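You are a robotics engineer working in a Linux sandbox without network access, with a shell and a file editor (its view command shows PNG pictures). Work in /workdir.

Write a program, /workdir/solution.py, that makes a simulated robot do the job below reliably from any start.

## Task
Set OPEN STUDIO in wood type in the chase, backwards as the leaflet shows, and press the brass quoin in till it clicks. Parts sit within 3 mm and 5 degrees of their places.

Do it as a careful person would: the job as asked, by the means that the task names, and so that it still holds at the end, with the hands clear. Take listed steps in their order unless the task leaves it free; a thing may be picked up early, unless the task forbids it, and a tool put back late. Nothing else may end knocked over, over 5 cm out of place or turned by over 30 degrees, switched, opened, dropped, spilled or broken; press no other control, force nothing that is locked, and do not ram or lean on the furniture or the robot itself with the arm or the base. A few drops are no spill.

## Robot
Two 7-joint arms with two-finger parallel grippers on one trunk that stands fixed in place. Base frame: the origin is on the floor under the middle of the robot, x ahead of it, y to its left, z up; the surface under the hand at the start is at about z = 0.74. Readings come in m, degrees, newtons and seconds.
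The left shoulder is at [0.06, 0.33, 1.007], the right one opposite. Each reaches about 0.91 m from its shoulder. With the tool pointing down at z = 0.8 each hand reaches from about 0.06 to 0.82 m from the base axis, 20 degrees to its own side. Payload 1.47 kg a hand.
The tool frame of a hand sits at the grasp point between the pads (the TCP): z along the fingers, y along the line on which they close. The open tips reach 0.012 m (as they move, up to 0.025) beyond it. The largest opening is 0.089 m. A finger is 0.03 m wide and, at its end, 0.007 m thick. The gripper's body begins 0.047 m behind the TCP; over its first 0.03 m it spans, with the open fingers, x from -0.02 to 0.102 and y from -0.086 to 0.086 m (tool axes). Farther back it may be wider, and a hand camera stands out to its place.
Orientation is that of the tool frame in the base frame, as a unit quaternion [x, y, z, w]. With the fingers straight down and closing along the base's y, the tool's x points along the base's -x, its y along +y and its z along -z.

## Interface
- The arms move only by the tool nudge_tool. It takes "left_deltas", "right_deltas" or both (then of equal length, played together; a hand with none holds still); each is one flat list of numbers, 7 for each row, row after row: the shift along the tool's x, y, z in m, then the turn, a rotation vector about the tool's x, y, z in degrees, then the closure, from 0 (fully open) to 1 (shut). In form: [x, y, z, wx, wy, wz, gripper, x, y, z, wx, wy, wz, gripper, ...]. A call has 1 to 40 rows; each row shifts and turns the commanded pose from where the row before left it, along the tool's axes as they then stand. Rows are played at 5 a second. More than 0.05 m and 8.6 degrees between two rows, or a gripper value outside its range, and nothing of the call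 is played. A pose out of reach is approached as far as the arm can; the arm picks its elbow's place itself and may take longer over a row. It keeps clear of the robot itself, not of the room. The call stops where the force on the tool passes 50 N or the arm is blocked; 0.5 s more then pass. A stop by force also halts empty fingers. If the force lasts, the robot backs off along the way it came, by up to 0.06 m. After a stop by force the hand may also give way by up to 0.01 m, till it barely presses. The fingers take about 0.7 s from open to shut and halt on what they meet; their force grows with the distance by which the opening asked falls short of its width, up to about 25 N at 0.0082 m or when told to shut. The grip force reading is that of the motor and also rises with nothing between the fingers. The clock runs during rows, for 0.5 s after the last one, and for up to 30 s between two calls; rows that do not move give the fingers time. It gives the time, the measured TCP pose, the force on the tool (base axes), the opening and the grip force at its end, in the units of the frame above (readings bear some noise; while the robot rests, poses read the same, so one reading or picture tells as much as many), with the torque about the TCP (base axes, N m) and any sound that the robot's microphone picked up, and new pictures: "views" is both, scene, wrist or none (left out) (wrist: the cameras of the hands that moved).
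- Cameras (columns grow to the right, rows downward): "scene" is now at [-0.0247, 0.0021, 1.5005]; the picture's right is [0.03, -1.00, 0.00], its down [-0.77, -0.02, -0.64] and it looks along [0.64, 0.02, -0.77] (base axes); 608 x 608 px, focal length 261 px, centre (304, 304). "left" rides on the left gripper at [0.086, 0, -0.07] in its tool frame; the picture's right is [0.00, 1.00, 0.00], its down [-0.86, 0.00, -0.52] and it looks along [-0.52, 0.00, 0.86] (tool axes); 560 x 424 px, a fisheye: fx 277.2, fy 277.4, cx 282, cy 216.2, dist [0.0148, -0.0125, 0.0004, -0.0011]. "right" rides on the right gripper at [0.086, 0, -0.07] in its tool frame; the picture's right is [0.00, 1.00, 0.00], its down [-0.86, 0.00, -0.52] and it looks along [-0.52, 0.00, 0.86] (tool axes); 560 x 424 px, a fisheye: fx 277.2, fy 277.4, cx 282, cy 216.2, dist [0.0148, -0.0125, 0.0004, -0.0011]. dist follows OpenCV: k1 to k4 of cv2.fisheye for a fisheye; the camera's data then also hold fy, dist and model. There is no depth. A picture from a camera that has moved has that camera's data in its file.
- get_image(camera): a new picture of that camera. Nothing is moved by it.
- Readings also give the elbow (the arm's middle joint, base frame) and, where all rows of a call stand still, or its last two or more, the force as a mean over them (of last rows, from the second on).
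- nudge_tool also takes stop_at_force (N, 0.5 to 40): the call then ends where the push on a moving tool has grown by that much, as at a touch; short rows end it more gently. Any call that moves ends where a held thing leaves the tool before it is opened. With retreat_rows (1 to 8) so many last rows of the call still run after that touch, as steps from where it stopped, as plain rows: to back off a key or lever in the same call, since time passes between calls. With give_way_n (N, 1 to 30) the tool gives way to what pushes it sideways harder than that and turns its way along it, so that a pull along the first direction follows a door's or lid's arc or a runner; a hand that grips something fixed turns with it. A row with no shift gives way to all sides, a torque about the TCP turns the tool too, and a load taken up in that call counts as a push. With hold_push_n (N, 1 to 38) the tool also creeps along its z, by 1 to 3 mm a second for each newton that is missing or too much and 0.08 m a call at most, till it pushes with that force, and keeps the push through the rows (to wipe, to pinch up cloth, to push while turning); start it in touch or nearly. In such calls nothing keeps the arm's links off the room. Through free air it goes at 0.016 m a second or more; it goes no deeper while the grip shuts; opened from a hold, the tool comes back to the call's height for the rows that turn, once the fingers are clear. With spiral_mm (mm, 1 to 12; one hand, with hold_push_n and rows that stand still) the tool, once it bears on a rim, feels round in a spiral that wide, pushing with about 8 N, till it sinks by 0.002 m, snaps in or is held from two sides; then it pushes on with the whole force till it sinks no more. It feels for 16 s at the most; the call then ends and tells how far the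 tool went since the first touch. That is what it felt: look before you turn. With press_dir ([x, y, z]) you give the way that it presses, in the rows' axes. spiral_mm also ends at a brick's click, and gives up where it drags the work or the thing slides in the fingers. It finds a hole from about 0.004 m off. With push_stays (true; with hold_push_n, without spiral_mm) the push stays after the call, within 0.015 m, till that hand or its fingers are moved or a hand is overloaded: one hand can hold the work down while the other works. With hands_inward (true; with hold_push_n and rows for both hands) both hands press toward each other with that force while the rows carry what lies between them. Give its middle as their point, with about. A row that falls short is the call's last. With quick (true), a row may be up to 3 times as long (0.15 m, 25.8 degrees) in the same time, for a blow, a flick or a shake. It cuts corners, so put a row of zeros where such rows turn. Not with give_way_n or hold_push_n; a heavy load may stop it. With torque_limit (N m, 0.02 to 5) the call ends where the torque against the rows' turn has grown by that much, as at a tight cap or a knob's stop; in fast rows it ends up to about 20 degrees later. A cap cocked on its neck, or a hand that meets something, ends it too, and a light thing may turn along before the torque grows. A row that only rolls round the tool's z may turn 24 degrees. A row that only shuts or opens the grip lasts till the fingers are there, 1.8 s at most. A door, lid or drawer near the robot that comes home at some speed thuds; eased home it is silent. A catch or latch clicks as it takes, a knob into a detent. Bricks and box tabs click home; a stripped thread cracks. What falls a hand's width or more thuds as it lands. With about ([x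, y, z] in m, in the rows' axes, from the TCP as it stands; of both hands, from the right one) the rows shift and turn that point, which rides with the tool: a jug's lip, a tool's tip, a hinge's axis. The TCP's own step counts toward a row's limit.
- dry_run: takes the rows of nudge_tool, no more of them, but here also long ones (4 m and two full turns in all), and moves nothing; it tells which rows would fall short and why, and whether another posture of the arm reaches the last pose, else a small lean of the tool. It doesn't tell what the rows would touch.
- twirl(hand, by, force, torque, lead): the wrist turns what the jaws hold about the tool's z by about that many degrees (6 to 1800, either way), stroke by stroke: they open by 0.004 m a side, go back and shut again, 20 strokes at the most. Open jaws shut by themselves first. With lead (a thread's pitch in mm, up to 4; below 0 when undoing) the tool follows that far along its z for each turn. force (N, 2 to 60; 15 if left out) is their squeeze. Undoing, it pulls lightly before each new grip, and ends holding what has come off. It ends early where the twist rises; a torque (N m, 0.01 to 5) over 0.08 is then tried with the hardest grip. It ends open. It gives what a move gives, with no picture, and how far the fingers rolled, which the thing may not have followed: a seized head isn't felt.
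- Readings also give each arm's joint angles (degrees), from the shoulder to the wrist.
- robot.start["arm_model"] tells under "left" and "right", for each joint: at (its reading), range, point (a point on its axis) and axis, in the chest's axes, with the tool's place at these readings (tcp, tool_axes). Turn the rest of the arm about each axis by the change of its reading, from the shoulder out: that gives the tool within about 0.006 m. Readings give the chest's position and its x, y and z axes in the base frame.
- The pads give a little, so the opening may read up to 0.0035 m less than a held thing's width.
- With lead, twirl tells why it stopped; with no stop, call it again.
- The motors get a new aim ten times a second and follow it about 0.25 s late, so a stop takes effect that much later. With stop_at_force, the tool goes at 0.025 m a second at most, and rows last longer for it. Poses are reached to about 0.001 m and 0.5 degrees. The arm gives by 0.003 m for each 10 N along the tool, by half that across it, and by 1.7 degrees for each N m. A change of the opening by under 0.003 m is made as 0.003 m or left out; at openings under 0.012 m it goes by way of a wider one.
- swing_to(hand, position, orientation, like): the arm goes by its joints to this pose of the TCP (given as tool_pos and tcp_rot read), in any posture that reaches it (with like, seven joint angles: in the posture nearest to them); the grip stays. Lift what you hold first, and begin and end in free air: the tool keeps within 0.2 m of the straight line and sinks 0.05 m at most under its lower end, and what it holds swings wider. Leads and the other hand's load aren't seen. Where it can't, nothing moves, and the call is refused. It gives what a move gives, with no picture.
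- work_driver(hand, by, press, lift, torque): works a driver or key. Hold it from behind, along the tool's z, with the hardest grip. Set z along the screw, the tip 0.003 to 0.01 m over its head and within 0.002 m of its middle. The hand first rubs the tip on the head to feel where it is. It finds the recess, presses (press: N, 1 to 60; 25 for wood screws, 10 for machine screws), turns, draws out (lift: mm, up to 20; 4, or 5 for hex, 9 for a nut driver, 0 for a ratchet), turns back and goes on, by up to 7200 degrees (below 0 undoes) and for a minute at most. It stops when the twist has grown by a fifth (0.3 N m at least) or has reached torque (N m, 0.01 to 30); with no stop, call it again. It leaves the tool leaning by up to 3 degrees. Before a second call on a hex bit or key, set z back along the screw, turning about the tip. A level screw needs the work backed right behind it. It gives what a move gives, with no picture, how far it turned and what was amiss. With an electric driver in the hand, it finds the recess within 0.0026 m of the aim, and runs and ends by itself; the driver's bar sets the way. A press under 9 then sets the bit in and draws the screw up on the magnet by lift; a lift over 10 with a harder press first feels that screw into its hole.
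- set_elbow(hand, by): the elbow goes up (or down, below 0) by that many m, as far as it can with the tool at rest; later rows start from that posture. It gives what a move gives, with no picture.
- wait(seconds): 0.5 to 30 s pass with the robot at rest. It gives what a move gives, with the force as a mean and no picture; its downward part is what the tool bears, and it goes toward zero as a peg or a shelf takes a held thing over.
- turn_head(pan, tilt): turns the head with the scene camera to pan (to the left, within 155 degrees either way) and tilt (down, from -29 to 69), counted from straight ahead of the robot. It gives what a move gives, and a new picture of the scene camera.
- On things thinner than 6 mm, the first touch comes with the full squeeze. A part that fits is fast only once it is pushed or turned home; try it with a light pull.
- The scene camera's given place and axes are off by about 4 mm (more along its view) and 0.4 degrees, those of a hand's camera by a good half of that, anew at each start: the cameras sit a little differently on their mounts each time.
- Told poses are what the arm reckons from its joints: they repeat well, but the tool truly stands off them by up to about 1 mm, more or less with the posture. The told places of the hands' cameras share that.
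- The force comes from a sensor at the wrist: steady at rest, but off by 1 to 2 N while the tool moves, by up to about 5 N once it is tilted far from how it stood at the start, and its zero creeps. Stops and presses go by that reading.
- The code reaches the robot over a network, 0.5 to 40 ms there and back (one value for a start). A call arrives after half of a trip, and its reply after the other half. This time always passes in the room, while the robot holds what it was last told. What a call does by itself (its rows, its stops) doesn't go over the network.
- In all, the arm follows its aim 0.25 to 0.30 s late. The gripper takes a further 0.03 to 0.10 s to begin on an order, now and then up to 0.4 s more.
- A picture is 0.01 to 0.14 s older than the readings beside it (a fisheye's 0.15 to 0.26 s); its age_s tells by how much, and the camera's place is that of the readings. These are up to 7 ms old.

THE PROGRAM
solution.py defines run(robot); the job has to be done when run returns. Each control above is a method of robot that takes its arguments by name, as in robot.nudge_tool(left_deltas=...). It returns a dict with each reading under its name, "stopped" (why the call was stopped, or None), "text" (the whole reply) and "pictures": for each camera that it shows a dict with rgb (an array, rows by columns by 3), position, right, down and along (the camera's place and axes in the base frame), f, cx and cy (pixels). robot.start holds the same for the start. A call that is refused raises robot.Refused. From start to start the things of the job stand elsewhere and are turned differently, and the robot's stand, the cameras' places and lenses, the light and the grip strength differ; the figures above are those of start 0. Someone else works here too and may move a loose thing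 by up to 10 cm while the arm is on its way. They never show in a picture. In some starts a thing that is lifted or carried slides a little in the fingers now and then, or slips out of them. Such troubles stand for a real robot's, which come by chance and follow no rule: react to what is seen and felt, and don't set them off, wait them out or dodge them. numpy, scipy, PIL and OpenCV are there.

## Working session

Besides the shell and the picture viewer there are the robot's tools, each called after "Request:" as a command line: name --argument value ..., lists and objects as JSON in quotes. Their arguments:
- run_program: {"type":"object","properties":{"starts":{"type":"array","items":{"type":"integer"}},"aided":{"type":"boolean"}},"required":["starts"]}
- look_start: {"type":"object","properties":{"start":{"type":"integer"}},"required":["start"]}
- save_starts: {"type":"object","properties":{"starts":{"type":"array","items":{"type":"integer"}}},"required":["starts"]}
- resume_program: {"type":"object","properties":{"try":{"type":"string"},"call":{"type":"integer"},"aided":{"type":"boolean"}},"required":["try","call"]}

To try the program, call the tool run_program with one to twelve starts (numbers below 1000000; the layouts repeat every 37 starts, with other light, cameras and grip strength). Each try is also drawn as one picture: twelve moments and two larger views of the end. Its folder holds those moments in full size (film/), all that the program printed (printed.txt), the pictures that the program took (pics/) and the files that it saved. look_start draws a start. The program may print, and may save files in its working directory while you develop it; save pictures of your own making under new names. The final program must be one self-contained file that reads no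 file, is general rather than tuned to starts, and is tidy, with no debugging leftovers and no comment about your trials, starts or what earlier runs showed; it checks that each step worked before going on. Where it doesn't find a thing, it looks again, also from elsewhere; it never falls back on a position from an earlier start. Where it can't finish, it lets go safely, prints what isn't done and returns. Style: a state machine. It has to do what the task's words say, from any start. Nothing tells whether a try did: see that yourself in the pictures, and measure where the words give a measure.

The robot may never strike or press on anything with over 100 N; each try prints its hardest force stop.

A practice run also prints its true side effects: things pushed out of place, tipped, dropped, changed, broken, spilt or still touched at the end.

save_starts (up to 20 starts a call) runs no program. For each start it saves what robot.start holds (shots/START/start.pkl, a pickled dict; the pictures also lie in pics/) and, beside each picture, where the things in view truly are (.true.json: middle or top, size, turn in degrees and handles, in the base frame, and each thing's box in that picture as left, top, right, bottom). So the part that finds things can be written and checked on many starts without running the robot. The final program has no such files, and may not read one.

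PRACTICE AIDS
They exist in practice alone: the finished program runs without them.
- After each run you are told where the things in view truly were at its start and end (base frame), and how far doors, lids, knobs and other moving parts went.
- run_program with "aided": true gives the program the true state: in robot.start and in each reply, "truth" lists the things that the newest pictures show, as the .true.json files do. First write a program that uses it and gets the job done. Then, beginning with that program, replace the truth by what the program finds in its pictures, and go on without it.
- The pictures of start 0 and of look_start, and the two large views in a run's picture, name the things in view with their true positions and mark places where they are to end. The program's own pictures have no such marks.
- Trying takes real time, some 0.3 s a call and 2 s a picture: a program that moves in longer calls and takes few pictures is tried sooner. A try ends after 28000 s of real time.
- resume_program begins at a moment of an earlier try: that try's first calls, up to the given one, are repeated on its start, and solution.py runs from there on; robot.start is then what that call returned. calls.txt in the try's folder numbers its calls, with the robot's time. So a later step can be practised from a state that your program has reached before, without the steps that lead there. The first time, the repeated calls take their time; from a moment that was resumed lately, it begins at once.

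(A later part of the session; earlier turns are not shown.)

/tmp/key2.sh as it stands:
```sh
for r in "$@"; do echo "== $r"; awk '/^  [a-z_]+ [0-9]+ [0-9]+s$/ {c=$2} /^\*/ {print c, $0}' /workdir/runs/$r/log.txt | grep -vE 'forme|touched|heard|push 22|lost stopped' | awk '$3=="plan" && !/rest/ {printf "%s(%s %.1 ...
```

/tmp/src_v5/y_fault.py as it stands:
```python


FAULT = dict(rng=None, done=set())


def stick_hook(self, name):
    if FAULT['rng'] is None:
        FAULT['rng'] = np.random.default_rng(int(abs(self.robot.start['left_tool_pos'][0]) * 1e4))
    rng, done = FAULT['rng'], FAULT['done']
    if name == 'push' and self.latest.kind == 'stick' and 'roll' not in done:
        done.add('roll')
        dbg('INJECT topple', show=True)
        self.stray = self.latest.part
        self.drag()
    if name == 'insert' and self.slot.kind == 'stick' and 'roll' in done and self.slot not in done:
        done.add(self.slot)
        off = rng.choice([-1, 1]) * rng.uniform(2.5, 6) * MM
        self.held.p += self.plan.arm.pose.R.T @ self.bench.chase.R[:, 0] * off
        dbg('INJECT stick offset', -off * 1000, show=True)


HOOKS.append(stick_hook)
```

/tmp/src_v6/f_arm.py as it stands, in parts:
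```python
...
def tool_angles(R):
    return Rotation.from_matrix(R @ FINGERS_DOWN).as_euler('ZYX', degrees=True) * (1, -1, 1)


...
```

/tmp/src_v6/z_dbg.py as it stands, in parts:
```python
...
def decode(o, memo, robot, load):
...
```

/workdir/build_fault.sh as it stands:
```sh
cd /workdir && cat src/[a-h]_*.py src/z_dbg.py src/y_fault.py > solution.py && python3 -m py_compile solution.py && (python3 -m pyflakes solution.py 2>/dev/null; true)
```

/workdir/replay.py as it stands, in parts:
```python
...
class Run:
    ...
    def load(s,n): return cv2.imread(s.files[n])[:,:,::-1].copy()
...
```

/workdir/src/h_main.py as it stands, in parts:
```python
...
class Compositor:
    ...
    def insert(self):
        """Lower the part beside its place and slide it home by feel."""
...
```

```bash
cd /workdir; grep -h 'found' runs/012_start12/log.txt runs/013_start12/log.txt | head; grep -c . runs/012_start12/printed.txt; python3 - <<'EOF'
import json
for t in json.load(open('/workdir/shots/12/pics/000_scene.true.json'))['things']:
    if 'stick' in t['name']: print(t['name'],t['centre'])
EOF
(python3 /tmp/la2.py 017_start39 017_start40 017_start41 > /tmp/l1.txt 2>&1 & python3 /tmp/la2.py 017_start45 017_start46 017_start48 > /tmp/l2.txt 2>&1 ; wait); cat /tmp/l1.txt /tmp/l2.txt
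```

```text
* chase [ 0.539 -0.170  0.756] found T P E N O/25 I O S D U spacer spacer stick stick/7 quoin
* chase [ 0.540 -0.170  0.756] found T P E N O/24 I O S D U spacer spacer stick stick/6 quoin
1
furniture stick [0.408, 0.108, 0.756]
furniture stick [0.724, -0.196, 0.761]
017_start39 69 7s -> choose unslotted [] gone []
     new P [-62.63  -4.58  18.18] tilt 14 yaw -54 c 0.47 e 0.76
017_start39 201 15s -> choose unslotted [] gone []
     new S [-124.35  -10.44    9.21] tilt 1 yaw -137 c 0.54 e 0.69
017_start39 239 31s -> choose unslotted [] gone []
     new T [ 82.03 -50.96  28.4 ] tilt 17 yaw -6 c 0.64 e 0.68
017_start39 274 40s -> choose unslotted [] gone []
     new U [  1.91 -25.15  13.34] tilt 0 yaw -0 c 0.41 e 0.72
017_start39 340 22s -> choose unslotted [] gone []
     new I [-43.2  -24.2   13.31] tilt 0 yaw 178 c 0.33 e 0.73
017_start40 24 1s -> choose unslotted [] gone []
017_start40 53 12s -> choose unslotted [] gone []
     new O [35.36 30.24 11.5 ] tilt 0 yaw -2 c 0.52 e 0.75
017_start40 93 10s -> choose unslotted [] gone []
     new P [10.89 32.37 11.49] tilt 0 yaw -1 c 0.57 e 0.70
017_start40 144 9s -> choose unslotted [] gone []
     new N [-55.41  14.54  11.51] tilt 0 yaw -180 c 0.50 e 0.69
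017_start40 185 6s -> choose unslotted [] gone []
     new spacer [-193.45   -3.29    5.04] tilt 0 yaw 151 c 0.93 e 0.81
017_start40 217 2s -> choose unslotted [] gone []
     new stick [-187.02   49.29   12.45] tilt 88 yaw 108 c 0.96 e 0.84
017_start40 328 8s -> choose unslotted [] gone []
     new D [-224.6  -111.31   -4.45] tilt 0 yaw -163 c 0.62 e 0.69
     new stick [-194.38   48.45   -0.2 ] tilt 1 yaw 109 c 0.89 e 0.71
017_start40 372 23s -> choose unslotted [] gone []
     new I [  79.97 -162.75   -8.98] tilt 90 yaw 54 c 0.61 e 0.65
017_start40 385 4s -> choose unslotted [] gone []
     new I [  86.64 -173.5    -4.47] tilt 0 yaw -19 c 0.44 e 0.63
017_start40 398 4s -> choose unslotted [] gone []
     new I [  86.5  -174.69   -4.47] tilt 0 yaw -20 c 0.46 e 0.67
017_start40 429 3s -> choose unslotted [] gone []
     new O [152.79  59.48   7.54] tilt 0 yaw 34 c 0.64 e 0.72
017_start40 471 35s -> choose unslotted ['I'] gone []
     new stick [-90.99 -69.75  19.6 ] tilt 14 yaw -141 c 0.95 e 0.82
     new I [-39.96 -11.15  11.5 ] tilt 0 yaw -0 c 0.30 e 0.66
017_start41 83 5s -> choose unslotted [] gone []
     new E [299.68  61.31   7.51] tilt 0 yaw -50 c 0.60 e 0.69
017_start41 138 7s -> choose unslotted [] gone []
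     new spacer [-68.06  30.53   9.  ] tilt 0 yaw -179 c 0.85 e 0.84
017_start41 158 14s -> choose unslotted [] gone []
     new stick [10.85  8.51 14.33] tilt 4 yaw 180 c 0.88 e 0.86
017_start41 198 18s -> choose unslotted [] gone []
     new S [ 63.6  -27.23  11.5 ] tilt 0 yaw 4 c 0.46 e 0.79
017_start41 245 37s -> choose unslotted [] gone []
     new U [  6.45 -23.86  11.5 ] tilt 0 yaw 2 c 0.46 e 0.64
017_start41 341 31s -> choose unslotted [] gone []
     new stick [-34.97 -55.85  14.95] tilt 87 yaw -172 c 0.90 e 0.80
017_start41 355 2s -> choose unslotted [] gone []
     new stick [240.57 -98.63  -7.01] tilt 0 yaw 178 c 0.85 e 0.88
017_start45 80 12s -> choose unslotted [] gone []
     new E [-58.49 -13.34  12.49] tilt 90 yaw -25 c 0.64 e 0.64
017_start45 119 6s -> choose unslotted [] gone []
     new N [-256.54 -124.02    4.99] tilt 90 yaw -99 c 0.82 e 0.67
017_start45 162 1s -> choose unslotted [] gone []
     new spacer [-158.92   15.35    5.01] tilt 0 yaw 141 c 0.93 e 0.80
017_start45 193 15s -> choose unslotted [] gone []
     new stick [-0.42 12.59  8.99] tilt 0 yaw -180 c 0.84 e 0.77
017_start45 266 28s -> choose unslotted [] gone []
     new U [ 37.72 -46.6   23.02] tilt 146 yaw -27 c 0.86 e 0.84
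017_start46 25 3s -> choose unslotted [] gone []
     new spacer [68.24 29.41  9.  ] tilt 0 yaw -180 c 0.85 e 0.69
017_start46 64 5s -> choose unslotted [] gone []
     new P [-31.55 150.04   7.5 ] tilt 0 yaw 39 c 0.65 e 0.72
017_start46 113 16s -> choose unslotted [] gone []
     new N [-44.64  33.39  11.49] tilt 0 yaw -180 c 0.47 e 0.71
017_start46 194 14s -> choose unslotted [] gone []
     new stick [-0.26 12.53  8.99] tilt 0 yaw -179 c 0.83 e 0.84
017_start46 287 6s -> choose unslotted [] gone []
     new D [-272.66  145.11    7.46] tilt 0 yaw 54 c 0.62 e 0.69
017_start46 300 1s -> choose unslotted [] gone []
017_start46 333 22s -> choose unslotted [] gone []
     new I [-65.33 -32.12  11.49] tilt 180 yaw 16 c 0.73 e 0.87
017_start46 346 4s -> choose unslotted [] gone ['I']
     new I [-178.52    4.96    2.97] tilt 90 yaw 30 c 0.89 e 0.74
017_start46 359 2s -> choose unslotted [] gone []
     new I [-204.73    4.98    7.47] tilt 0 yaw -0 c 0.58 e 0.78
017_start46 388 29s -> choose unslotted [] gone []
     new O [ 70.23 -55.08  27.11] tilt 13 yaw -152 c 0.68 e 0.80
017_start46 467 28s -> choose unslotted [] gone []
     new quoin [ -0.34 -56.42  11.01] tilt 0 yaw -179 c 0.27 e 0.62
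017_start48 24 2s -> choose unslotted [] gone []
     new spacer [-53.15  43.5    9.  ] tilt 0 yaw -168 c 0.91 e 0.73
017_start48 53 13s -> choose unslotted [] gone []
     new O [42.3  28.99 11.49] tilt 0 yaw -5 c 0.53 e 0.62
017_start48 75 8s -> choose unslotted [] gone []
     new P [-161.88   95.59    7.51] tilt 0 yaw 7 c 0.66 e 0.66
017_start48 106 1s -> choose unslotted [] gone []
017_start48 120 5s -> choose unslotted [] gone ['stick']
     new E [320.42  34.29   7.41] tilt 180 yaw -165 c 0.84 e 0.73
     new stick [250.     6.43   4.94] tilt 0 yaw 79 c 0.93 e 0.83
017_start48 133 8s -> choose unslotted [] gone ['E']
     new E [333.5  -25.83   8.42] tilt 90 yaw -31 c 0.81 e 0.66
017_start48 199 6s -> choose unslotted [] gone []
     new spacer [-69.04  29.18  16.31] tilt 11 yaw -174 c 0.94 e 0.75
017_start48 240 16s -> choose unslotted [] gone []
     new stick [11.05  8.65 16.66] tilt 43 yaw -173 c 0.95 e 0.68
017_start48 250 14s -> choose unslotted [] gone ['stick']
     new stick [ 9.74  2.81 14.22] tilt 4 yaw -173 c 0.94 e 0.89
017_start48 306 13s -> choose unslotted [] gone []
     new T [129.03 -61.44   7.48] tilt 0 yaw 86 c 0.71 e 0.71
017_start48 387 27s -> choose unslotted [] gone []
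     new I [-46.71 -27.15  11.53] tilt 0 yaw -0 c 0.38 e 0.67
017_start48 441 26s -> choose unslotted [] gone []
     new O [127.22 -83.81   7.48] tilt 0 yaw -136 c 0.63 e 0.69
017_start48 482 31s -> choose unslotted [] gone []
     new stick [-65.24 -50.02  17.64] tilt 6 yaw 178 c 0.93 e 0.87
017_start48 538 26s -> choose unslotted [] gone []
     new quoin [ -0.15 -56.9   12.27] tilt 0 yaw -180 c 0.63 e 0.81
```

```bash
cd /workdir; sh build_fault.sh
```

```text
(no output)
```

Request:
run_program --starts '[39,40,45,38,44,50]'

```text
start 39: the program ran to its end; ended at 1277 s after 440 calls; force stops 0; side effects: none; picture: runs/018_start39/film.png
truly, at the start (base frame, m): wooden spacer middle [0.674, -0.071, 0.761], turned -179.0 degrees; letter o type middle [0.636, -0.513, 0.764], turned -18.0 degrees; letter p type middle [0.725, 0.017, 0.764], turned 15.0 degrees; letter e type middle [0.723, -0.284, 0.764], turned -34.0 degrees; letter n type middle [0.527, 0.183, 0.764], turned -11.0 degrees; wooden spacer middle [0.413, -0.33, 0.749], turned 149.0 degrees; furniture stick middle [0.705, 0.095, 0.761], turned 171.0 degrees; letter s type middle [0.591, 0.001, 0.764], turned -31.0 degrees; letter t type middle [0.719, -0.446, 0.764], turned -113.0 degrees; letter u type middle [0.508, -0.559, 0.764], turned 117.0 degrees; letter d type middle [0.392, 0.085, 0.752], turned -159.0 degrees; letter i type middle [0.71, -0.363, 0.764], turned 113.0 degrees; letter o type middle [0.511, 0.019, 0.764], turned 49.0 degrees; furniture stick middle [0.64, -0.39, 0.761], turned -89.0 degrees; spring quoin middle [0.714, -0.187, 0.763], turned -43.0 degrees; iron chase middle [0.54, -0.17, 0.759], turned -90.0 degrees
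truly, at the end (base frame, m): wooden spacer middle [0.586, -0.239, 0.765], turned 90.0 degrees; letter o type middle [0.53, -0.106, 0.768], turned 90.0 degrees; letter p type middle [0.586, -0.184, 0.768], turned -90.0 degrees; letter e type middle [0.586, -0.157, 0.768], turned -90.0 degrees; letter n type middle [0.586, -0.128, 0.768], turned -90.0 degrees; wooden spacer middle [0.586, -0.102, 0.765], turned -90.0 degrees; furniture stick middle [0.502, -0.171, 0.765], turned -90.0 degrees; letter s type middle [0.53, -0.236, 0.768], turned 90.0 degrees; letter t type middle [0.53, -0.21, 0.768], turned -90.0 degrees; letter u type middle [0.53, -0.182, 0.768], turned -90.0 degrees; letter d type middle [0.53, -0.152, 0.768], turned -90.0 degrees; letter i type middle [0.53, -0.13, 0.768], turned -90.0 degrees; letter o type middle [0.586, -0.213, 0.768], turned -90.0 degrees; furniture stick middle [0.558, -0.171, 0.765], turned 90.0 degrees; spring quoin middle [0.484, -0.17, 0.767], turned 91.0 degrees; watercolour block middle [0.48, -0.7, 0.748], turned -105.0 degrees
The forme is set and the quoin has clicked.

start 40: the program ran to its end; ended at 1951 s after 627 calls; force stops 0; side effects: none; picture: runs/018_start40/film.png
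truly, at the start (base frame, m): wooden spacer middle [0.517, 0.178, 0.761], turned -130.0 degrees; letter o type middle [0.716, -0.261, 0.764], turned 73.0 degrees; letter p type middle [0.55, 0.326, 0.764], turned 157.0 degrees; letter e type middle [0.73, -0.176, 0.764], turned -7.0 degrees; letter n type middle [0.413, 0.094, 0.752], turned -90.0 degrees; wooden spacer middle [0.526, -0.38, 0.761], turned 32.0 degrees; furniture stick middle [0.694, 0.195, 0.761], turned 94.0 degrees; letter s type middle [0.64, 0.165, 0.764], turned -100.0 degrees; letter t type middle [0.689, -0.111, 0.764], turned -91.0 degrees; letter u type middle [0.523, -0.459, 0.764], turned 35.0 degrees; letter d type middle [0.421, 0.181, 0.752], turned 125.0 degrees; letter i type middle [0.418, -0.227, 0.752], turned 112.0 degrees; letter o type middle [0.726, -0.025, 0.764], turned 151.0 degrees; furniture stick middle [0.406, -0.364, 0.756], turned 154.0 degrees; spring quoin middle [0.641, 0.099, 0.763], turned 55.0 degrees; iron chase middle [0.54, -0.07, 0.759], turned -90.0 degrees
truly, at the end (base frame, m): wooden spacer middle [0.586, -0.002, 0.765], turned 90.0 degrees; letter o type middle [0.53, -0.007, 0.768], turned 90.0 degrees; letter p type middle [0.586, -0.084, 0.768], turned -90.0 degrees; letter e type middle [0.586, -0.057, 0.768], turned -90.0 degrees; letter n type middle [0.586, -0.029, 0.768], turned -90.0 degrees; wooden spacer middle [0.586, -0.139, 0.765], turned -90.0 degrees; furniture stick middle [0.502, -0.069, 0.765], turned 90.0 degrees; letter s type middle [0.53, -0.137, 0.768], turned -90.0 degrees; letter t type middle [0.53, -0.11, 0.768], turned -90.0 degrees; letter u type middle [0.53, -0.082, 0.768], turned -90.0 degrees; letter d type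 middle [0.53, -0.052, 0.768], turned -90.0 degrees; letter i type middle [0.53, -0.03, 0.768], turned -90.0 degrees; letter o type middle [0.586, -0.114, 0.768], turned 90.0 degrees; furniture stick middle [0.558, -0.071, 0.765], turned -90.0 degrees; spring quoin middle [0.484, -0.07, 0.767], turned 90.0 degrees; watercolour block middle [0.48, -0.6, 0.748], turned -105.0 degrees
The forme is set and the quoin has clicked.

start 45: the program ran to its end; ended at 1374 s after 444 calls; force stops 0; side effects: none; picture: runs/018_start45/film.png
truly, at the start (base frame, m): wooden spacer middle [0.557, 0.149, 0.761], turned 69.0 degrees; letter o type middle [0.401, -0.258, 0.752], turned -51.0 degrees; letter p type middle [0.426, 0.334, 0.752], turned -175.0 degrees; letter e type middle [0.606, -0.157, 0.764], turned 112.0 degrees; letter n type middle [0.435, 0.248, 0.758], turned -142.0 degrees; wooden spacer middle [0.461, -0.359, 0.761], turned 177.0 degrees; furniture stick middle [0.721, 0.248, 0.761], turned -70.0 degrees; letter s type middle [0.546, 0.364, 0.764], turned -82.0 degrees; letter t type middle [0.694, 0.015, 0.764], turned -97.0 degrees; letter u type middle [0.593, -0.285, 0.764], turned -15.0 degrees; letter d type middle [0.407, 0.101, 0.752], turned -75.0 degrees; letter i type middle [0.415, -0.177, 0.752], turned -116.0 degrees; letter o type middle [0.534, 0.204, 0.764], turned -25.0 degrees; furniture stick middle [0.547, -0.317, 0.761], turned 95.0 degrees; spring quoin middle [0.704, -0.217, 0.763], turned 46.0 degrees; iron chase middle [0.54, -0.02, 0.759], turned -90.0 degrees
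truly, at the end (base frame, m): wooden spacer middle [0.586, 0.047, 0.765], turned -90.0 degrees; letter o type middle [0.586, -0.063, 0.768], turned -90.0 degrees; letter p type middle [0.586, -0.034, 0.768], turned -90.0 degrees; letter e type middle [0.586, -0.007, 0.768], turned -90.0 degrees; letter n type middle [0.586, 0.021, 0.768], turned 90.0 degrees; wooden spacer middle [0.586, -0.089, 0.765], turned -90.0 degrees; furniture stick middle [0.502, -0.021, 0.765], turned 90.0 degrees; letter s type middle [0.53, -0.086, 0.768], turned 90.0 degrees; letter t type middle [0.53, -0.06, 0.768], turned -90.0 degrees; letter u type middle [0.53, -0.032, 0.768], turned -90.0 degrees; letter d type middle [0.53, -0.002, 0.768], turned -90.0 degrees; letter i type middle [0.53, 0.02, 0.768], turned 90.0 degrees; letter o type middle [0.53, 0.042, 0.768], turned -90.0 degrees; furniture stick middle [0.558, -0.02, 0.765], turned -90.0 degrees; spring quoin middle [0.484, -0.02, 0.767], turned -90.0 degrees; watercolour block middle [0.48, -0.55, 0.748], turned -105.0 degrees
The forme is set and the quoin has clicked.

start 38: the program ran to its end; ended at 1365 s after 465 calls; force stops 0; side effects: none; picture: runs/018_start38/film.png
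truly, at the start (base frame, m): wooden spacer middle [0.657, 0.075, 0.761], turned 95.0 degrees; letter o type middle [0.412, 0.026, 0.752], turned -60.0 degrees; letter p type middle [0.427, 0.335, 0.752], turned -168.0 degrees; letter e type middle [0.411, -0.129, 0.752], turned 72.0 degrees; letter n type middle [0.556, 0.479, 0.764], turned 130.0 degrees; wooden spacer middle [0.43, -0.301, 0.75], turned 164.0 degrees; furniture stick middle [0.672, 0.223, 0.761], turned -77.0 degrees; letter s type middle [0.477, 0.451, 0.764], turned -157.0 degrees; letter t type middle [0.586, -0.097, 0.764], turned -125.0 degrees; letter u type middle [0.457, -0.21, 0.764], turned 107.0 degrees; letter d type middle [0.704, 0.352, 0.764], turned -35.0 degrees; letter i type middle [0.397, -0.051, 0.752], turned -163.0 degrees; letter o type middle [0.494, 0.234, 0.764], turned -166.0 degrees; furniture stick middle [0.634, -0.279, 0.761], turned 111.0 degrees; spring quoin middle [0.704, -0.121, 0.763], turned -139.0 degrees; iron chase middle [0.54, 0.08, 0.759], turned -90.0 degrees
truly, at the end (base frame, m): wooden spacer middle [0.586, 0.011, 0.765], turned -90.0 degrees; letter o type middle [0.53, 0.142, 0.768], turned -90.0 degrees; letter p type middle [0.586, 0.066, 0.768], turned -90.0 degrees; letter e type middle [0.586, 0.093, 0.768], turned -90.0 degrees; letter n type middle [0.586, 0.122, 0.768], turned -90.0 degrees; wooden spacer middle [0.586, 0.148, 0.765], turned 90.0 degrees; furniture stick middle [0.558, 0.079, 0.765], turned 90.0 degrees; letter s type middle [0.53, 0.014, 0.768], turned 90.0 degrees; letter t type middle [0.53, 0.04, 0.768], turned -90.0 degrees; letter u type middle [0.53, 0.068, 0.768], turned -90.0 degrees; letter d type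 middle [0.53, 0.098, 0.768], turned -90.0 degrees; letter i type middle [0.53, 0.12, 0.768], turned 90.0 degrees; letter o type middle [0.586, 0.037, 0.768], turned 90.0 degrees; furniture stick middle [0.502, 0.08, 0.765], turned -90.0 degrees; spring quoin middle [0.484, 0.08, 0.767], turned 90.0 degrees; watercolour block middle [0.48, -0.45, 0.748], turned -105.0 degrees
The forme is set and the quoin has clicked.

start 44: the program ran to its end; ended at 1232 s after 420 calls; force stops 0; side effects: none; picture: runs/018_start44/film.png
truly, at the start (base frame, m): wooden spacer middle [0.413, 0.125, 0.749], turned -155.0 degrees; letter o type middle [0.4, -0.459, 0.752], turned -169.0 degrees; letter p type middle [0.407, 0.052, 0.752], turned -105.0 degrees; letter e type middle [0.461, -0.428, 0.764], turned 6.0 degrees; letter n type middle [0.434, 0.249, 0.752], turned -12.0 degrees; wooden spacer middle [0.584, -0.488, 0.761], turned 69.0 degrees; furniture stick middle [0.581, 0.215, 0.761], turned -46.0 degrees; letter s type middle [0.555, 0.066, 0.764], turned 102.0 degrees; letter t type middle [0.4, -0.133, 0.752], turned -115.0 degrees; letter u type middle [0.673, -0.071, 0.764], turned -80.0 degrees; letter d type middle [0.672, -0.225, 0.764], turned 78.0 degrees; letter i type middle [0.488, -0.486, 0.764], turned 66.0 degrees; letter o type middle [0.654, 0.018, 0.764], turned 11.0 degrees; furniture stick middle [0.681, -0.397, 0.761], turned 170.0 degrees; spring quoin middle [0.557, -0.412, 0.763], turned 139.0 degrees; iron chase middle [0.54, -0.12, 0.759], turned -90.0 degrees
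truly, at the end (base frame, m): wooden spacer middle [0.586, -0.189, 0.765], turned 90.0 degrees; letter o type middle [0.586, -0.163, 0.768], turned -90.0 degrees; letter p type middle [0.586, -0.134, 0.768], turned -90.0 degrees; letter e type middle [0.586, -0.107, 0.768], turned -90.0 degrees; letter n type middle [0.586, -0.079, 0.768], turned -90.0 degrees; wooden spacer middle [0.586, -0.051, 0.765], turned 90.0 degrees; furniture stick middle [0.502, -0.12, 0.765], turned 90.0 degrees; letter s type middle [0.53, -0.186, 0.768], turned 90.0 degrees; letter t type middle [0.53, -0.16, 0.768], turned -90.0 degrees; letter u type middle [0.53, -0.132, 0.768], turned -90.0 degrees; letter d type middle [0.53, -0.102, 0.768], turned -90.0 degrees; letter i type middle [0.53, -0.08, 0.768], turned 90.0 degrees; letter o type middle [0.53, -0.057, 0.768], turned -90.0 degrees; furniture stick middle [0.558, -0.12, 0.765], turned -90.0 degrees; spring quoin middle [0.484, -0.12, 0.767], turned -90.0 degrees; watercolour block middle [0.48, -0.65, 0.748], turned -105.0 degrees
The forme is set and the quoin has clicked.

start 50: the program ran to its end; ended at 1516 s after 501 calls; force stops 0; side effects: none; picture: runs/018_start50/film.png
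truly, at the start (base frame, m): wooden spacer middle [0.661, 0.305, 0.761], turned -97.0 degrees; letter o type middle [0.565, -0.373, 0.764], turned 92.0 degrees; letter p type middle [0.625, 0.236, 0.764], turned -78.0 degrees; letter e type middle [0.393, -0.083, 0.752], turned -162.0 degrees; letter n type middle [0.706, 0.217, 0.764], turned -39.0 degrees; wooden spacer middle [0.709, -0.315, 0.761], turned -135.0 degrees; furniture stick middle [0.72, -0.035, 0.761], turned -94.0 degrees; letter s type middle [0.393, 0.177, 0.752], turned 82.0 degrees; letter t type middle [0.518, -0.265, 0.764], turned 161.0 degrees; letter u type middle [0.702, -0.21, 0.764], turned -159.0 degrees; letter d type middle [0.438, 0.332, 0.759], turned -64.0 degrees; letter i type middle [0.567, -0.185, 0.764], turned 144.0 degrees; letter o type middle [0.401, 0.035, 0.752], turned 100.0 degrees; furniture stick middle [0.64, -0.24, 0.761], turned -89.0 degrees; spring quoin middle [0.558, 0.137, 0.763], turned 57.0 degrees; iron chase middle [0.54, -0.02, 0.759], turned -90.0 degrees
truly, at the end (base frame, m): wooden spacer middle [0.586, 0.047, 0.765], turned -90.0 degrees; letter o type middle [0.53, 0.043, 0.768], turned 90.0 degrees; letter p type middle [0.586, -0.034, 0.768], turned -90.0 degrees; letter e type middle [0.586, -0.007, 0.768], turned -90.0 degrees; letter n type middle [0.586, 0.021, 0.768], turned -90.0 degrees; wooden spacer middle [0.586, -0.089, 0.765], turned -90.0 degrees; furniture stick middle [0.502, -0.021, 0.765], turned 90.0 degrees; letter s type middle [0.53, -0.086, 0.768], turned 90.0 degrees; letter t type middle [0.53, -0.06, 0.768], turned -90.0 degrees; letter u type middle [0.53, -0.032, 0.768], turned -90.0 degrees; letter d type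 middle [0.53, -0.002, 0.768], turned -90.0 degrees; letter i type middle [0.53, 0.02, 0.768], turned 90.0 degrees; letter o type middle [0.586, -0.063, 0.768], turned -90.0 degrees; furniture stick middle [0.558, -0.02, 0.765], turned 90.0 degrees; spring quoin middle [0.484, -0.02, 0.767], turned -90.0 degrees; watercolour block middle [0.48, -0.55, 0.748], turned -105.0 degrees
The forme is set and the quoin has clicked.
```

```bash
cd /workdir; sh /tmp/key2.sh 018_start39 018_start40 018_start45 018_start38 018_start44 018_start50 | grep -v 'lost None 0.00' | sed -E 's/([A-Za-z]+\([lr] [0-9.]+\) )+//' | sed -E 's/around 4 .* ([^ ]+ [^ ]+)$/around .. \1/' | cut -c1-110 | paste -sd'|' | sed 's/|==/\n==/g' | sed 's/ \* / /g'
```

```text
== 018_start39|3 chase [ 0.540 -0.169  0.754] found D O U S N O I T E P spacer stick spacer stick quoin|59 INJECT drop P 0.80|62 around .. quoin P|92 around .. quoin E|159 INJECT stick offset -5.19|180 seat -0.07|201 INJECT drop S 0.26|204 around .. quoin S|230 INJECT drop T 0.79|233 around .. quoin T/14|260 INJECT drop U 1|263 around .. quoin U|307 INJECT drop I 1|310 around .. quoin I|314 take over I|347 INJECT drop stick 0.90|350 around 4 quoin stick/7|356 plan stick right 17.26 [ 0.494 -0.157  0.771] tool [ 92.1  -3.2 -18.5] tip [16.0  0.0  3.5] rest|371 INJECT stick offset -3.94|392 seat -0.07|413 INJECT drop quoin 0.38|416 around 4 quoin|
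== 018_start40|3 chase [ 0.540 -0.070  0.756] found D P I U N S T O O E stick/6 spacer spacer stick quoin|39 INJECT drop O 0.97|42 around .. quoin O|46 plan O right 26.14 [ 0.570 -0.101  0.768] tool [89.8  0.0  0.0] tip [ 0.0  0.0 -4.5] rest|63 around .. quoin O|92 INJECT drop P 1|95 around .. quoin P|99 plan P left 26.54 [ 0.573 -0.076  0.768] tool [88.5 -0.0  0.0] tip [ 0.0  0.0 -4.5] rest|149 INJECT drop N 0.76|152 around .. quoin N|156 plan N right 25.41 [ 0.558 -0.016  0.768] tool [-89.5   0.0   0.0] tip [ 0.0  0.0 -4.5] rest|188 INJECT drop spacer 0.34|191 around .. quoin spacer|222 INJECT drop stick 0.42|225 around .. quoin stick/64|237 around .. stick/64 stick/88|241 plan stick right 19.83 [ 0.400 -0.377  0.754] tool [153.3  -4.7  -1.6] tip [ 0.0 -3.0  0.0] rest|256 INJECT stick offset -4.78|278 seat -0.07|359 around .. stick/64 D|369 INJECT drop D 0.12|372 around .. D stick/7|407 INJECT drop I 0.32|410 around .. stick/7 I/90|414 plan I left 11.10 [ 0.441 -0.207  0.747] tool [ 2.4 15.0  0.0] tip [0.0 0.0 4.5] rest|449 INJECT drop O 0.26|452 around .. stick/7 O|474 plan stick right 21.58 [0.593 0.111 0.769] tool [-150.2    1.6  -25.5] tip [-16.0   1.5   0.0] rest|476 plan stick right 26.44 [0.593 0.114 0.759] tool [-154.7   -0.0  -24.0] tip [-8.0 -1.5  0.0] rest|478 missed 0.00|482 plan stick left 26.38 [0.593 0.114 0.759] tool [25.3  0.0 24.0] tip [-8.0 -1.5  0.0] rest|485 not there|486 around 4 quoin stick/90|490 plan stick left 19.66 [0.585 0.130 0.759] tool [-155.3   -0.0    0.0] tip [ 0.0 -3.0  0.0] rest|492 plan stick left 19.66 [0.584 0.130 0.759] tool [24.7 -0.0  0.0] tip [ 0.0 -3.0  0.0] rest|500 around 4 quoin stick/89|504 plan stick left 19.61 [0.479 0.160 0.758] tool [77.2 -0.1  0.9] tip [0.0 1.5 0.0] rest|513 around 4 quoin stick|522 INJECT drop stick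 0.66|525 around 4 quoin stick/80|529 plan stick left 20.14 [ 0.418 -0.006  0.762] tool [137.7 -11.0  -9.7] tip [ 0.0 -3.0  0.0] rest|538 plan stick left 25.94 [0.447 0.172 0.747] tool [ 90.0   0.0 -24.0] tip [ 0.0 -1.5  0.0] rest|546 INJECT stick offset 5.17|568 seat 0.07|589 INJECT drop quoin 1|592 around 4 quoin/27|596 plan quoin left 26.29 [ 0.483 -0.070  0.772] tool [  0.1 -19.4  -0.1] tip [ 0.0  8.0 -5.0] rest|
== 018_start45|3 chase [ 0.540 -0.021  0.756] found P S O D N/16 I U E O T spacer spacer stick stick quoin|79 INJECT drop E 0.88|82 around .. quoin E/90|86 plan E right 10.46 [0.517 0.032 0.769] tool [148.5  15.0  -0.0] tip [-4.0  0.0 -1.5] rest|117 INJECT drop N 0.02|120 around .. quoin N/25|150 INJECT drop spacer 0.10|153 around .. quoin spacer|182 INJECT drop stick 1|185 around .. quoin stick|189 take over stick|248 missed 0.00|253 not there|254 around .. quoin U|263 INJECT drop U 0.72|281 INJECT drop D 0.61|284 around .. quoin D/8|288 plan D right 26.45 [0.498 0.029 0.769] tool [-92.8   0.7  -0.1] tip [0.000 0.000 0.000] rest|326 INJECT drop I 0.83|329 around .. quoin I/62|333 plan I right 11.36 [ 0.492 -0.012  0.777] tool [178.3  -5.2 -40.6] tip [ 0.0 -2.0 -1.5] rest|386 INJECT drop stick 0.99|389 around 4 quoin stick|393 take over stick|417 INJECT drop quoin 0.42|420 around 4 quoin|
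== 018_start38|3 chase [0.539 0.081 0.756] found E O P N I S T U O D spacer/90 stick stick spacer quoin|40 INJECT drop O 0.49|43 around .. quoin O|89 INJECT drop E 0.82|92 around .. quoin E/90|96 plan E left 28.59 [0.534 0.094 0.769] tool [163.8 -60.0   0.0] tip [-4.0  0.0 -6.0] rest|98 plan E left 28.59 [0.533 0.094 0.769] tool [163.6 -60.0  -0.0] tip [ 4.0  0.0 -6.0] rest|129 INJECT drop N 0.46|132 around .. quoin N|154 plan spacer right 15.94 [ 0.430 -0.300  0.750] tool [156.9  -0.0  -0.0] tip [ 6.0  0.0 -7.0] rest|156 not there|157 around .. quoin spacer/90|161 plan spacer left 10.15 [ 0.395 -0.223  0.750] tool [157.2 -52.5  -0.0] tip [-6.0  0.0 -7.0] rest|167 SHORT 6 10|167 SHORT 1 6|167 SHORT 1 5|167 SHORT 1 6|167 SHORT 1 5|167 SHORT 4 6|167 SHORT 1 7|167 SHORT 1 6|175 lost None 0.04|180 plan spacer right 12.86 [ 0.395 -0.225  0.750] tool [156.8  15.0   0.0] tip [-4.0  0.0  2.0] rest|215 INJECT drop stick 0.93|218 around .. quoin stick|222 take over stick|264 INJECT drop T 0.74|267 around .. quoin T/42|271 plan T right 9.15 [0.493 0.021 0.778] tool [170.8 -19.2   0.5] tip [ 0.0 -2.0 -1.5] rest|365 INJECT drop O 0.50|368 around .. quoin O|397 INJECT drop stick 0.44|400 around 4 quoin stick|410 INJECT stick offset -2.56|437 INJECT drop quoin 0.40|440 around 4 quoin|
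== 018_start44|3 chase [ 0.541 -0.121  0.756] found O E T N S I P O D U spacer spacer stick stick quoin|62 in hand [ 5.3 -0.1 -9.7] [ 0.2 13.7 -0.0] 0.66 0.48 chase True [0.105 0.353] -90.00|62 in hand [ 0.085 -0.079 -0.012] [ 0.052 -0.012  0.229] 0.62 0.43 chase True [-0.542 -0.035] -89.95|97 around .. quoin E|131 INJECT drop N 1|134 around .. quoin N|138 take over N|155 around .. quoin spacer|182 INJECT drop stick 0.92|185 around .. quoin stick|189 take over stick|248 INJECT drop U 1|251 around .. quoin U|255 take over U|308 INJECT drop O 0.87|311 around .. quoin O/90|315 plan O right 30.12 [ 0.508 -0.061  0.771] tool [-80.3 -37.5  -0.0] tip [-10.0   0.0  -9.0] rest|352 INJECT drop stick 0.83|355 around 4 quoin stick|393 INJECT drop quoin 0.14|396 around 4 quoin|
== 018_start50|3 chase [ 0.539 -0.020  0.755] found E O D/18 S O I T P U N stick spacer spacer stick quoin|21 INJECT drop spacer 0.62|24 around .. quoin spacer|51 INJECT drop O 0.49|54 around .. quoin O/180|81 INJECT drop P 0.12|84 around .. P quoin|88 plan P left 5.45 [0.608 0.209 0.763] tool [-166.7    0.0    0.0] tip [ 0.0  0.0 -4.5] rest|122 INJECT drop E 1|125 around .. quoin E|129 plan E left 26.04 [0.569 0.001 0.767] tool [-91.5  -0.0  -0.0] tip [-2.0  0.0 -3.0] rest|167 INJECT drop N 1|170 around .. quoin N|174 plan N left 25.57 [0.569 0.026 0.767] tool [-89.6   0.0   0.0] tip [ 0.0  0.0 -4.5] rest|207 INJECT drop spacer 0.35|210 around .. quoin spacer|239 INJECT drop stick 1|242 around .. quoin stick|246 take over stick|303 INJECT drop U 1|306 around .. quoin U|310 take over U|326 lower False [ 0.199 -0.466 -0.162]|363 plan O right 11.95 [ 0.500 -0.207  0.763] tool [-174.4   22.5   -0.0] tip [0.0 0.0 1.5] rest|372 SHORT 1 15|372 SHORT 1 17|372 SHORT 1 16|372 SHORT 1 17|372 SHORT 1 16|372 SHORT 4 17|372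 SHORT 1 17|372 SHORT 1 16|372 around .. quoin O/90|383 plan O right 9.07 [ 0.541 -0.229  0.767] tool [-29.8 -45.0  -0.0] tip [ 0.0  0.0 -1.5] rest|399 INJECT drop O 0.54|402 around .. quoin O/13|430 INJECT stick offset -3.87|452 seat -0.06|477 around 4 quoin|
```

```bash
cd /workdir; cat /tmp/cmd2.py; awk '/^  [a-z_]+ [0-9]+ [0-9]+s$/ {c=$2} c>=157 && c<=190' runs/018_start38/log.txt | grep -v forme | cut -c1-170; echo; awk '/^  [a-z_]+ [0-9]+ [0-9]+s$/ {c=$2} c>=363 && c<=385' runs/018_start50/log.txt | grep -v forme | cut -c1-170;  awk '/^  [a-z_]+ [0-9]+ [0-9]+s$/ {c=$2} c>=468 && c<=481' runs/018_start50/log.txt | grep -v forme | cut -c1-170
```

```text
import sys; sys.path.insert(0,'/workdir')
from replay import *
n=sys.argv[1]; lo,hi=map(int,sys.argv[2:4])
R=Run(n); state=''; C=R.restore([k for k,c,nm in R.states() if c<=lo][-1]); ch=C.bench.chase
for c,e in R.items:
    if e[2][0]=='state': state=e[2][1]
    if e[2][0]=='call' and e[2][1]=='nudge_tool' and lo<=c<=hi:
        _,name,kw,r=decode(e,{},R,lambda n:None); a='left' if 'left_deltas' in kw else 'right'
        print(c,state,a[0],len(kw[a+'_deltas'])//7,ch.to_local(r[a+'_tool_pos'])*1000,'gap %.1f'%(r[a+'_finger_gap']*1000),'F',np.array(r[a+'_contact_force'])@ch.R,'t %.1f'%r['time'],'STOP' if r['stopped'] else '')
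  look_around 157 97s
* around 4 O I S T U D stick stick quoin spacer/90
  choose 161 106s
  plan_pick 161 106s
* plan spacer left 10.15 [ 0.395 -0.223  0.750] tool [157.2 -52.5  -0.0] tip [-6.0  0.0 -7.0] rest
  approach 163 109s
  seen spacer [-0.002  0.108 -0.330] 0.00 90.00 0.77 0.77
  grip 164 110s
  at pick [-0.089  1.090 -0.576] 
  gap 0.10 [-0.200  0.200  0.900]
  lay_down 167 110s
* SHORT 6 10
* SHORT 1 6
* SHORT 1 5
* SHORT 1 6
* SHORT 1 5
* SHORT 4 6
* SHORT 1 7
* SHORT 1 6
  recover 175 110s
* lost None 0.04
  set_aside 176 110s
  lay_down 176 111s
  laid [-0.709 -0.715  0.200]
  choose 180 111s
  plan_pick 180 111s
* plan spacer right 12.86 [ 0.395 -0.225  0.750] tool [156.8  15.0   0.0] tip [-4.0  0.0  2.0] rest
  approach 182 114s
  seen spacer [-0.001  0.119 -0.077] 0.00 90.00 0.84 0.90
  grip 183 114s
  at pick [ 0.209 -0.691  0.543] 
  gap 0.10 [-0.300  0.400 -0.400]
  lay_down 186 114s
  laid [-0.373  0.697 -0.698]
  choose 190 114s
  plan_pick 190 114s
* plan spacer left 1.46 [ 0.362 -0.156  0.749] tool [129.9  -0.0  -0.0] tip [-8.0  0.0  0.5] 

  choose 363 224s
  plan_pick 363 224s
* plan O right 11.95 [ 0.500 -0.207  0.763] tool [-174.4   22.5   -0.0] tip [0.0 0.0 1.5] rest
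  approach 364 230s
  seen O [ 0.023 -0.142  0.001] 0.07 180.00 0.91 0.80
  grip 365 231s
  at pick [ 0.566 -0.516  0.174] 
  gap 0.20 [-0.600 -0.300  0.000]
  lay_down 368 231s
  laid [ 0.4  0.2 -1.2]
  look_around 372 232s
* SHORT 1 15
* SHORT 1 17
* SHORT 1 16
* SHORT 1 17
* SHORT 1 16
* SHORT 4 17
* SHORT 1 17
* SHORT 1 16
* around 4 stick quoin O/90
  choose 383 239s
  plan_pick 383 239s
* plan O right 9.07 [ 0.541 -0.229  0.767] tool [-29.8 -45.0  -0.0] tip [ 0.0  0.0 -1.5] rest
  choose 468 303s
  plan_pick 468 303s
* plan quoin left 1.40 [0.543 0.194 0.762] tool [-129.3    0.0   -0.0] tip [0.0 0.0 4.0] 
  approach 470 309s
  seen quoin [-0.366 -0.090 -0.001] -0.18 0.00 0.90 0.91
  grip 471 309s
  at pick [-0.252 -0.455  0.129] 
  gap 0.10 [0.300 0.400 0.800]
  carry 474 309s
  recover 475 309s
* lost stopped in row 5 (left hand): the held thing left the tool; the commanded pose is now the measured one 0.00
  look_around 477 309s
* around 4 quoin
  choose 481 317s
  plan_pick 481 317s
* plan quoin left 1.40 [0.524 0.171 0.762] tool [34.7  0.0  0.0] tip [0.0 0.0 4.0] 
```

```bash
cd /workdir; cat > /tmp/t3.py <<'EOF'
import sys; sys.path.insert(0,'/workdir')
from replay import *
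n=sys.argv[1]; lo,hi=map(int,sys.argv[2:4])
R=Run(n)
for c,e in R.items:
    if e[2][0]=='state' and lo<=c<=hi: print('--',e[2][1])
    if e[2][0]=='call' and lo<=c<=hi:
        _,name,kw,r=decode(e,{},R,lambda n:None)
        if name=='dry_run': print(c,'dry',r['text'][:150]); continue
        a=kw.get('hand') or ('left' if 'left_deltas' in kw else 'right')
        Rm=Rotation.from_quat(r[a+'_tcp_rot']).as_matrix()
        m=re.search(r'out of reach[^\n]*',r['text'])
        print(c,name[:5],a[0],np.round(np.array(r[a+'_tool_pos'])*1000),tool_angles(Rm).round(),np.round(r[a+'_joint angles']),np.round(r[a+'_elbow'],2),m[0][:170] if m else '')
EOF
python3 /tmp/t3.py 018_start38 161 178; python3 /tmp/t3.py 018_start50 368 383; python3 - <<'EOF'
import pickle
s=pickle.load(open('/workdir/shots/1/start.pkl','rb'))
for a in ('left','right'): print([j['range'] for j in s['arm_model'][a]['joints']] if 'joints' in s['arm_model'][a] else s['arm_model'][a].keys())
EOF
```

```text
161 nudge r [ 418. -315.  849.] [55. -0.  0.] [-42. -14.  45. 149.  15.  42. 117.] [ 0.06 -0.28  1.3 ] 
-- choose
-- plan_pick
162 nudge r [ 359. -450. 1051.] [-81.  -0.   0.] [  -4.  -32.  -14.  132.   -7.   79. -113.] [-0.05 -0.34  1.28] 
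163 dry every row is in reach
-- approach
164 nudge l [ 338. -201.  808.] [157. -52.   0.] [-66. -56. 141.  99. 126. -22. -58.] [-0.02  0.08  1.14] 
-- grip
165 nudge l [ 384. -220.  771.] [157. -53.  -0.] [-75. -64. 145.  88. 124. -21. -58.] [0.02 0.05 1.1 ] 
166 nudge l [ 384. -219.  771.] [158. -53.  -0.] [-76. -64. 145.  88. 124. -22. -58.] [0.02 0.05 1.1 ] 
167 nudge l [ 384. -219.  811.] [158. -52.  -0.] [-78. -57. 148.  89. 123. -25. -64.] [0.03 0.06 1.13] 
-- lay_down
168 nudge l [ 380. -190.  834.] [154. -14.  -0.] [-116.  -63.  174.   40.  176.  -65. -143.] [0.19 0.08 1.09] out of reach, approached as far as the arm can: row 6 (row 6: joint 3, 5 at its end (1 is at the shoulder); short by 0.002 m and 3.0 degrees)
169 nudge l [ 379. -189.  834.] [153. -14.  -1.] [-116.  -64.  174.   40.  176.  -66. -143.] [0.19 0.08 1.09] out of reach, approached as far as the arm can: row 1 (row 1: joint 3, 5 at its end (1 is at the shoulder); short by 0.002 m and 3.0 degrees)
170 nudge l [ 379. -188.  834.] [153. -13.  -1.] [-116.  -65.  174.   37.  176.  -68. -144.] [0.19 0.07 1.08] out of reach, approached as far as the arm can: row 1 (row 1: joint 3, 5 at its end (1 is at the shoulder); short by 0.003 m and 7.0 degrees)
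171 nudge l [ 379. -187.  833.] [153. -13.  -1.] [-116.  -66.  174.   36.  176.  -68. -144.] [0.19 0.07 1.08] out of reach, approached as far as the arm can: row 1 (row 1: joint 3, 5 at its end (1 is at the shoulder); short by 0.001 m and 3.0 degrees)
172 nudge l [ 378. -186.  834.] [153. -12.  -2.] [-116.  -67.  174.   33.  176.  -70. -144.] [0.19 0.07 1.07] out of reach, approached as far as the arm can: row 1 (row 1: joint 3, 5 at its end (1 is at the shoulder); short by 0.002 m and 6.0 degrees)
173 nudge l [ 376. -182.  833.] [153. -11.  -3.] [-117.  -70.  175.   29.  176.  -74. -144.] [0.2  0.07 1.06] out of reach, approached as far as the arm can: row 4 (row 4: joint 3, 5 at its end (1 is at the shoulder); short by 0.004 m and 7.0 degrees)
174 nudge l [ 375. -181.  832.] [153. -11.  -3.] [-117.  -71.  174.   28.  176.  -75. -144.] [0.2  0.07 1.06] out of reach, approached as far as the arm can: row 1 (row 1: joint 3, 5 at its end (1 is at the shoulder); short by 0.001 m and 3.0 degrees)
175 nudge l [ 375. -180.  832.] [153. -11.  -3.] [-116.  -70.  174.   29.  176.  -74. -144.] [0.2  0.07 1.06] out of reach, approached as far as the arm can: row 1 (row 1: joint 3, 5 at its end (1 is at the shoulder); short by 0.003 m and 7.0 degrees)
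-- recover
176 nudge l [ 375. -178.  852.] [153. -11.  -3.] [-117.  -73.  175.   20.  175.  -80. -145.] [0.2  0.07 1.04] 
-- set_aside
-- lay_down
177 nudge l [ 384. -218.  811.] [158. -51.  -0.] [-76. -58. 143.  86. 140. -24. -79.] [0.03 0.06 1.13] 
178 nudge l [ 383. -220.  771.] [157. -52.  -0.] [-73. -66. 139.  86. 140. -20. -73.] [0.01 0.05 1.09] 
368 nudge r [ 510. -206.  823.] [-174.   23.   -0.] [-18.  32.  37. 103. -14.  73.  20.] [ 0.25 -0.36  1.23] 
-- lay_down
369 nudge r [ 529. -221.  822.] [151. -57.   1.] [   2.   14.   26.  141. -104.   52.  147.] [ 0.18 -0.3   1.28] 
370 nudge r [ 529. -220.  781.] [150. -58.   0.] [   2.   23.   27.  139. -109.   58.  153.] [ 0.22 -0.3   1.26] 
371 nudge r [ 529. -220.  781.] [150. -58.   0.] [   2.   23.   27.  139. -109.   58.  153.] [ 0.22 -0.3   1.26] 
372 nudge r [ 487. -196.  812.] [150. -58.   0.] [  5.  14.  32. 144. -99.  58. 150.] [ 0.17 -0.29  1.28] 
-- look_around
373 nudge r [ 526. -219.  851.] [-28.  -0.  -0.] [  18.   38.   -8.   83. -174.  -60.   38.] [ 0.27 -0.27  1.2 ] 
374 nudge r [ 556. -212.  851.] [-118.    0.    0.] [  37.   52.  -46.   73. -143.  -70.  108.] [ 0.28 -0.21  1.16] 
375 nudge r [ 563. -241.  851.] [152.   0.  -0.] [  45.   79.  -91.   78. -100.  -94.  176.] [ 0.3  -0.16  1.06] 
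376 nudge r [ 562. -242.  851.] [151.   0.  -0.] [ 46.  81. -93.  79. -98. -95. 175.] [ 0.3  -0.16  1.06] out of reach, approached as far as the arm can: row 1 (row 1: joint 6, 7 at its end (1 is at the shoulder); short by 0.001 m and 7.0 degrees)
377 nudge r [ 561. -243.  851.] [150.  -0.  -0.] [ 46.  80. -93.  80. -98. -94. 175.] [ 0.3  -0.16  1.06] out of reach, approached as far as the arm can: row 1 (row 1: joint 6, 7 at its end (1 is at the shoulder); short by 0.001 m and 3.0 degrees)
378 nudge r [ 560. -243.  851.] [150.  -0.  -0.] [ 47.  80. -93.  81. -98. -94. 176.] [ 0.3  -0.16  1.06] out of reach, approached as far as the arm can: row 1 (row 1: joint 6, 7 at its end (1 is at the shoulder); short by 0.002 m and 6.0 degrees)
379 nudge r [ 560. -243.  851.] [150.  -0.  -0.] [ 47.  80. -93.  81. -98. -94. 176.] [ 0.3  -0.16  1.06] out of reach, approached as far as the arm can: row 1 (row 1: joint 6, 7 at its end (1 is at the shoulder); short by 0.001 m and 3.0 degrees)
380 nudge r [ 558. -244.  850.] [149.  -0.  -0.] [ 47.  80. -93.  81. -98. -94. 176.] [ 0.3  -0.15  1.06] out of reach, approached as far as the arm can: row 1 (row 1: joint 6, 7 at its end (1 is at the shoulder); short by 0.001 m and 6.0 degrees)
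381 nudge r [ 556. -245.  850.] [148.  -0.  -1.] [ 48.  80. -93.  84. -98. -94. 175.] [ 0.29 -0.15  1.06] out of reach, approached as far as the arm can: row 4 (row 4: joint 6, 7 at its end (1 is at the shoulder); short by 0.0 m and 3.0 degrees)
382 nudge r [ 555. -247.  850.] [148.  -1.  -1.] [ 48.  81. -94.  84. -97. -95. 175.] [ 0.29 -0.15  1.06] out of reach, approached as far as the arm can: row 1 (row 1: joint 6, 7 at its end (1 is at the shoulder); short by 0.001 m and 3.0 degrees)
383 nudge r [ 555. -247.  850.] [148.  -1.  -1.] [ 48.  81. -94.  84. -97. -95. 175.] [ 0.29 -0.15  1.06] out of reach, approached as far as the arm can: row 1 (row 1: joint 6, 7 at its end (1 is at the shoulder); short by 0.003 m and 7.0 degrees)
-- choose
-- plan_pick
dict_keys(['at', 'range', 'point', 'axis', 'slides', 'tcp', 'tool_axes'])
dict_keys(['at', 'range', 'point', 'axis', 'slides', 'tcp', 'tool_axes'])
```

```bash
cd /workdir; grep -l -E 'quoin/[5-9][0-9]' runs/*/log.txt; python3 - <<'EOF'
import json,glob
for s in range(20):
    T=json.load(open(f'/workdir/shots/{s}/pics/000_scene.true.json'))['things']
    print(s,[(t['name'],t['tilt']) for t in T if t.get('tilt',0)>2])
EOF
```

```text
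0 []
1 [('wooden spacer', 90)]
2 []
3 [('furniture stick', 6)]
4 []
5 []
6 []
7 []
8 [('letter n type', 17)]
9 [('letter s type', 27)]
10 []
11 [('letter d type', 34)]
12 [('furniture stick', 6), ('letter o type', 25)]
13 [('letter d type', 18)]
14 [('letter o type', 20), ('letter s type', 90), ('furniture stick', 8)]
15 [('letter u type', 22), ('letter i type', 25)]
16 []
17 [('letter n type', 27)]
18 []
19 [('letter d type', 21)]
```

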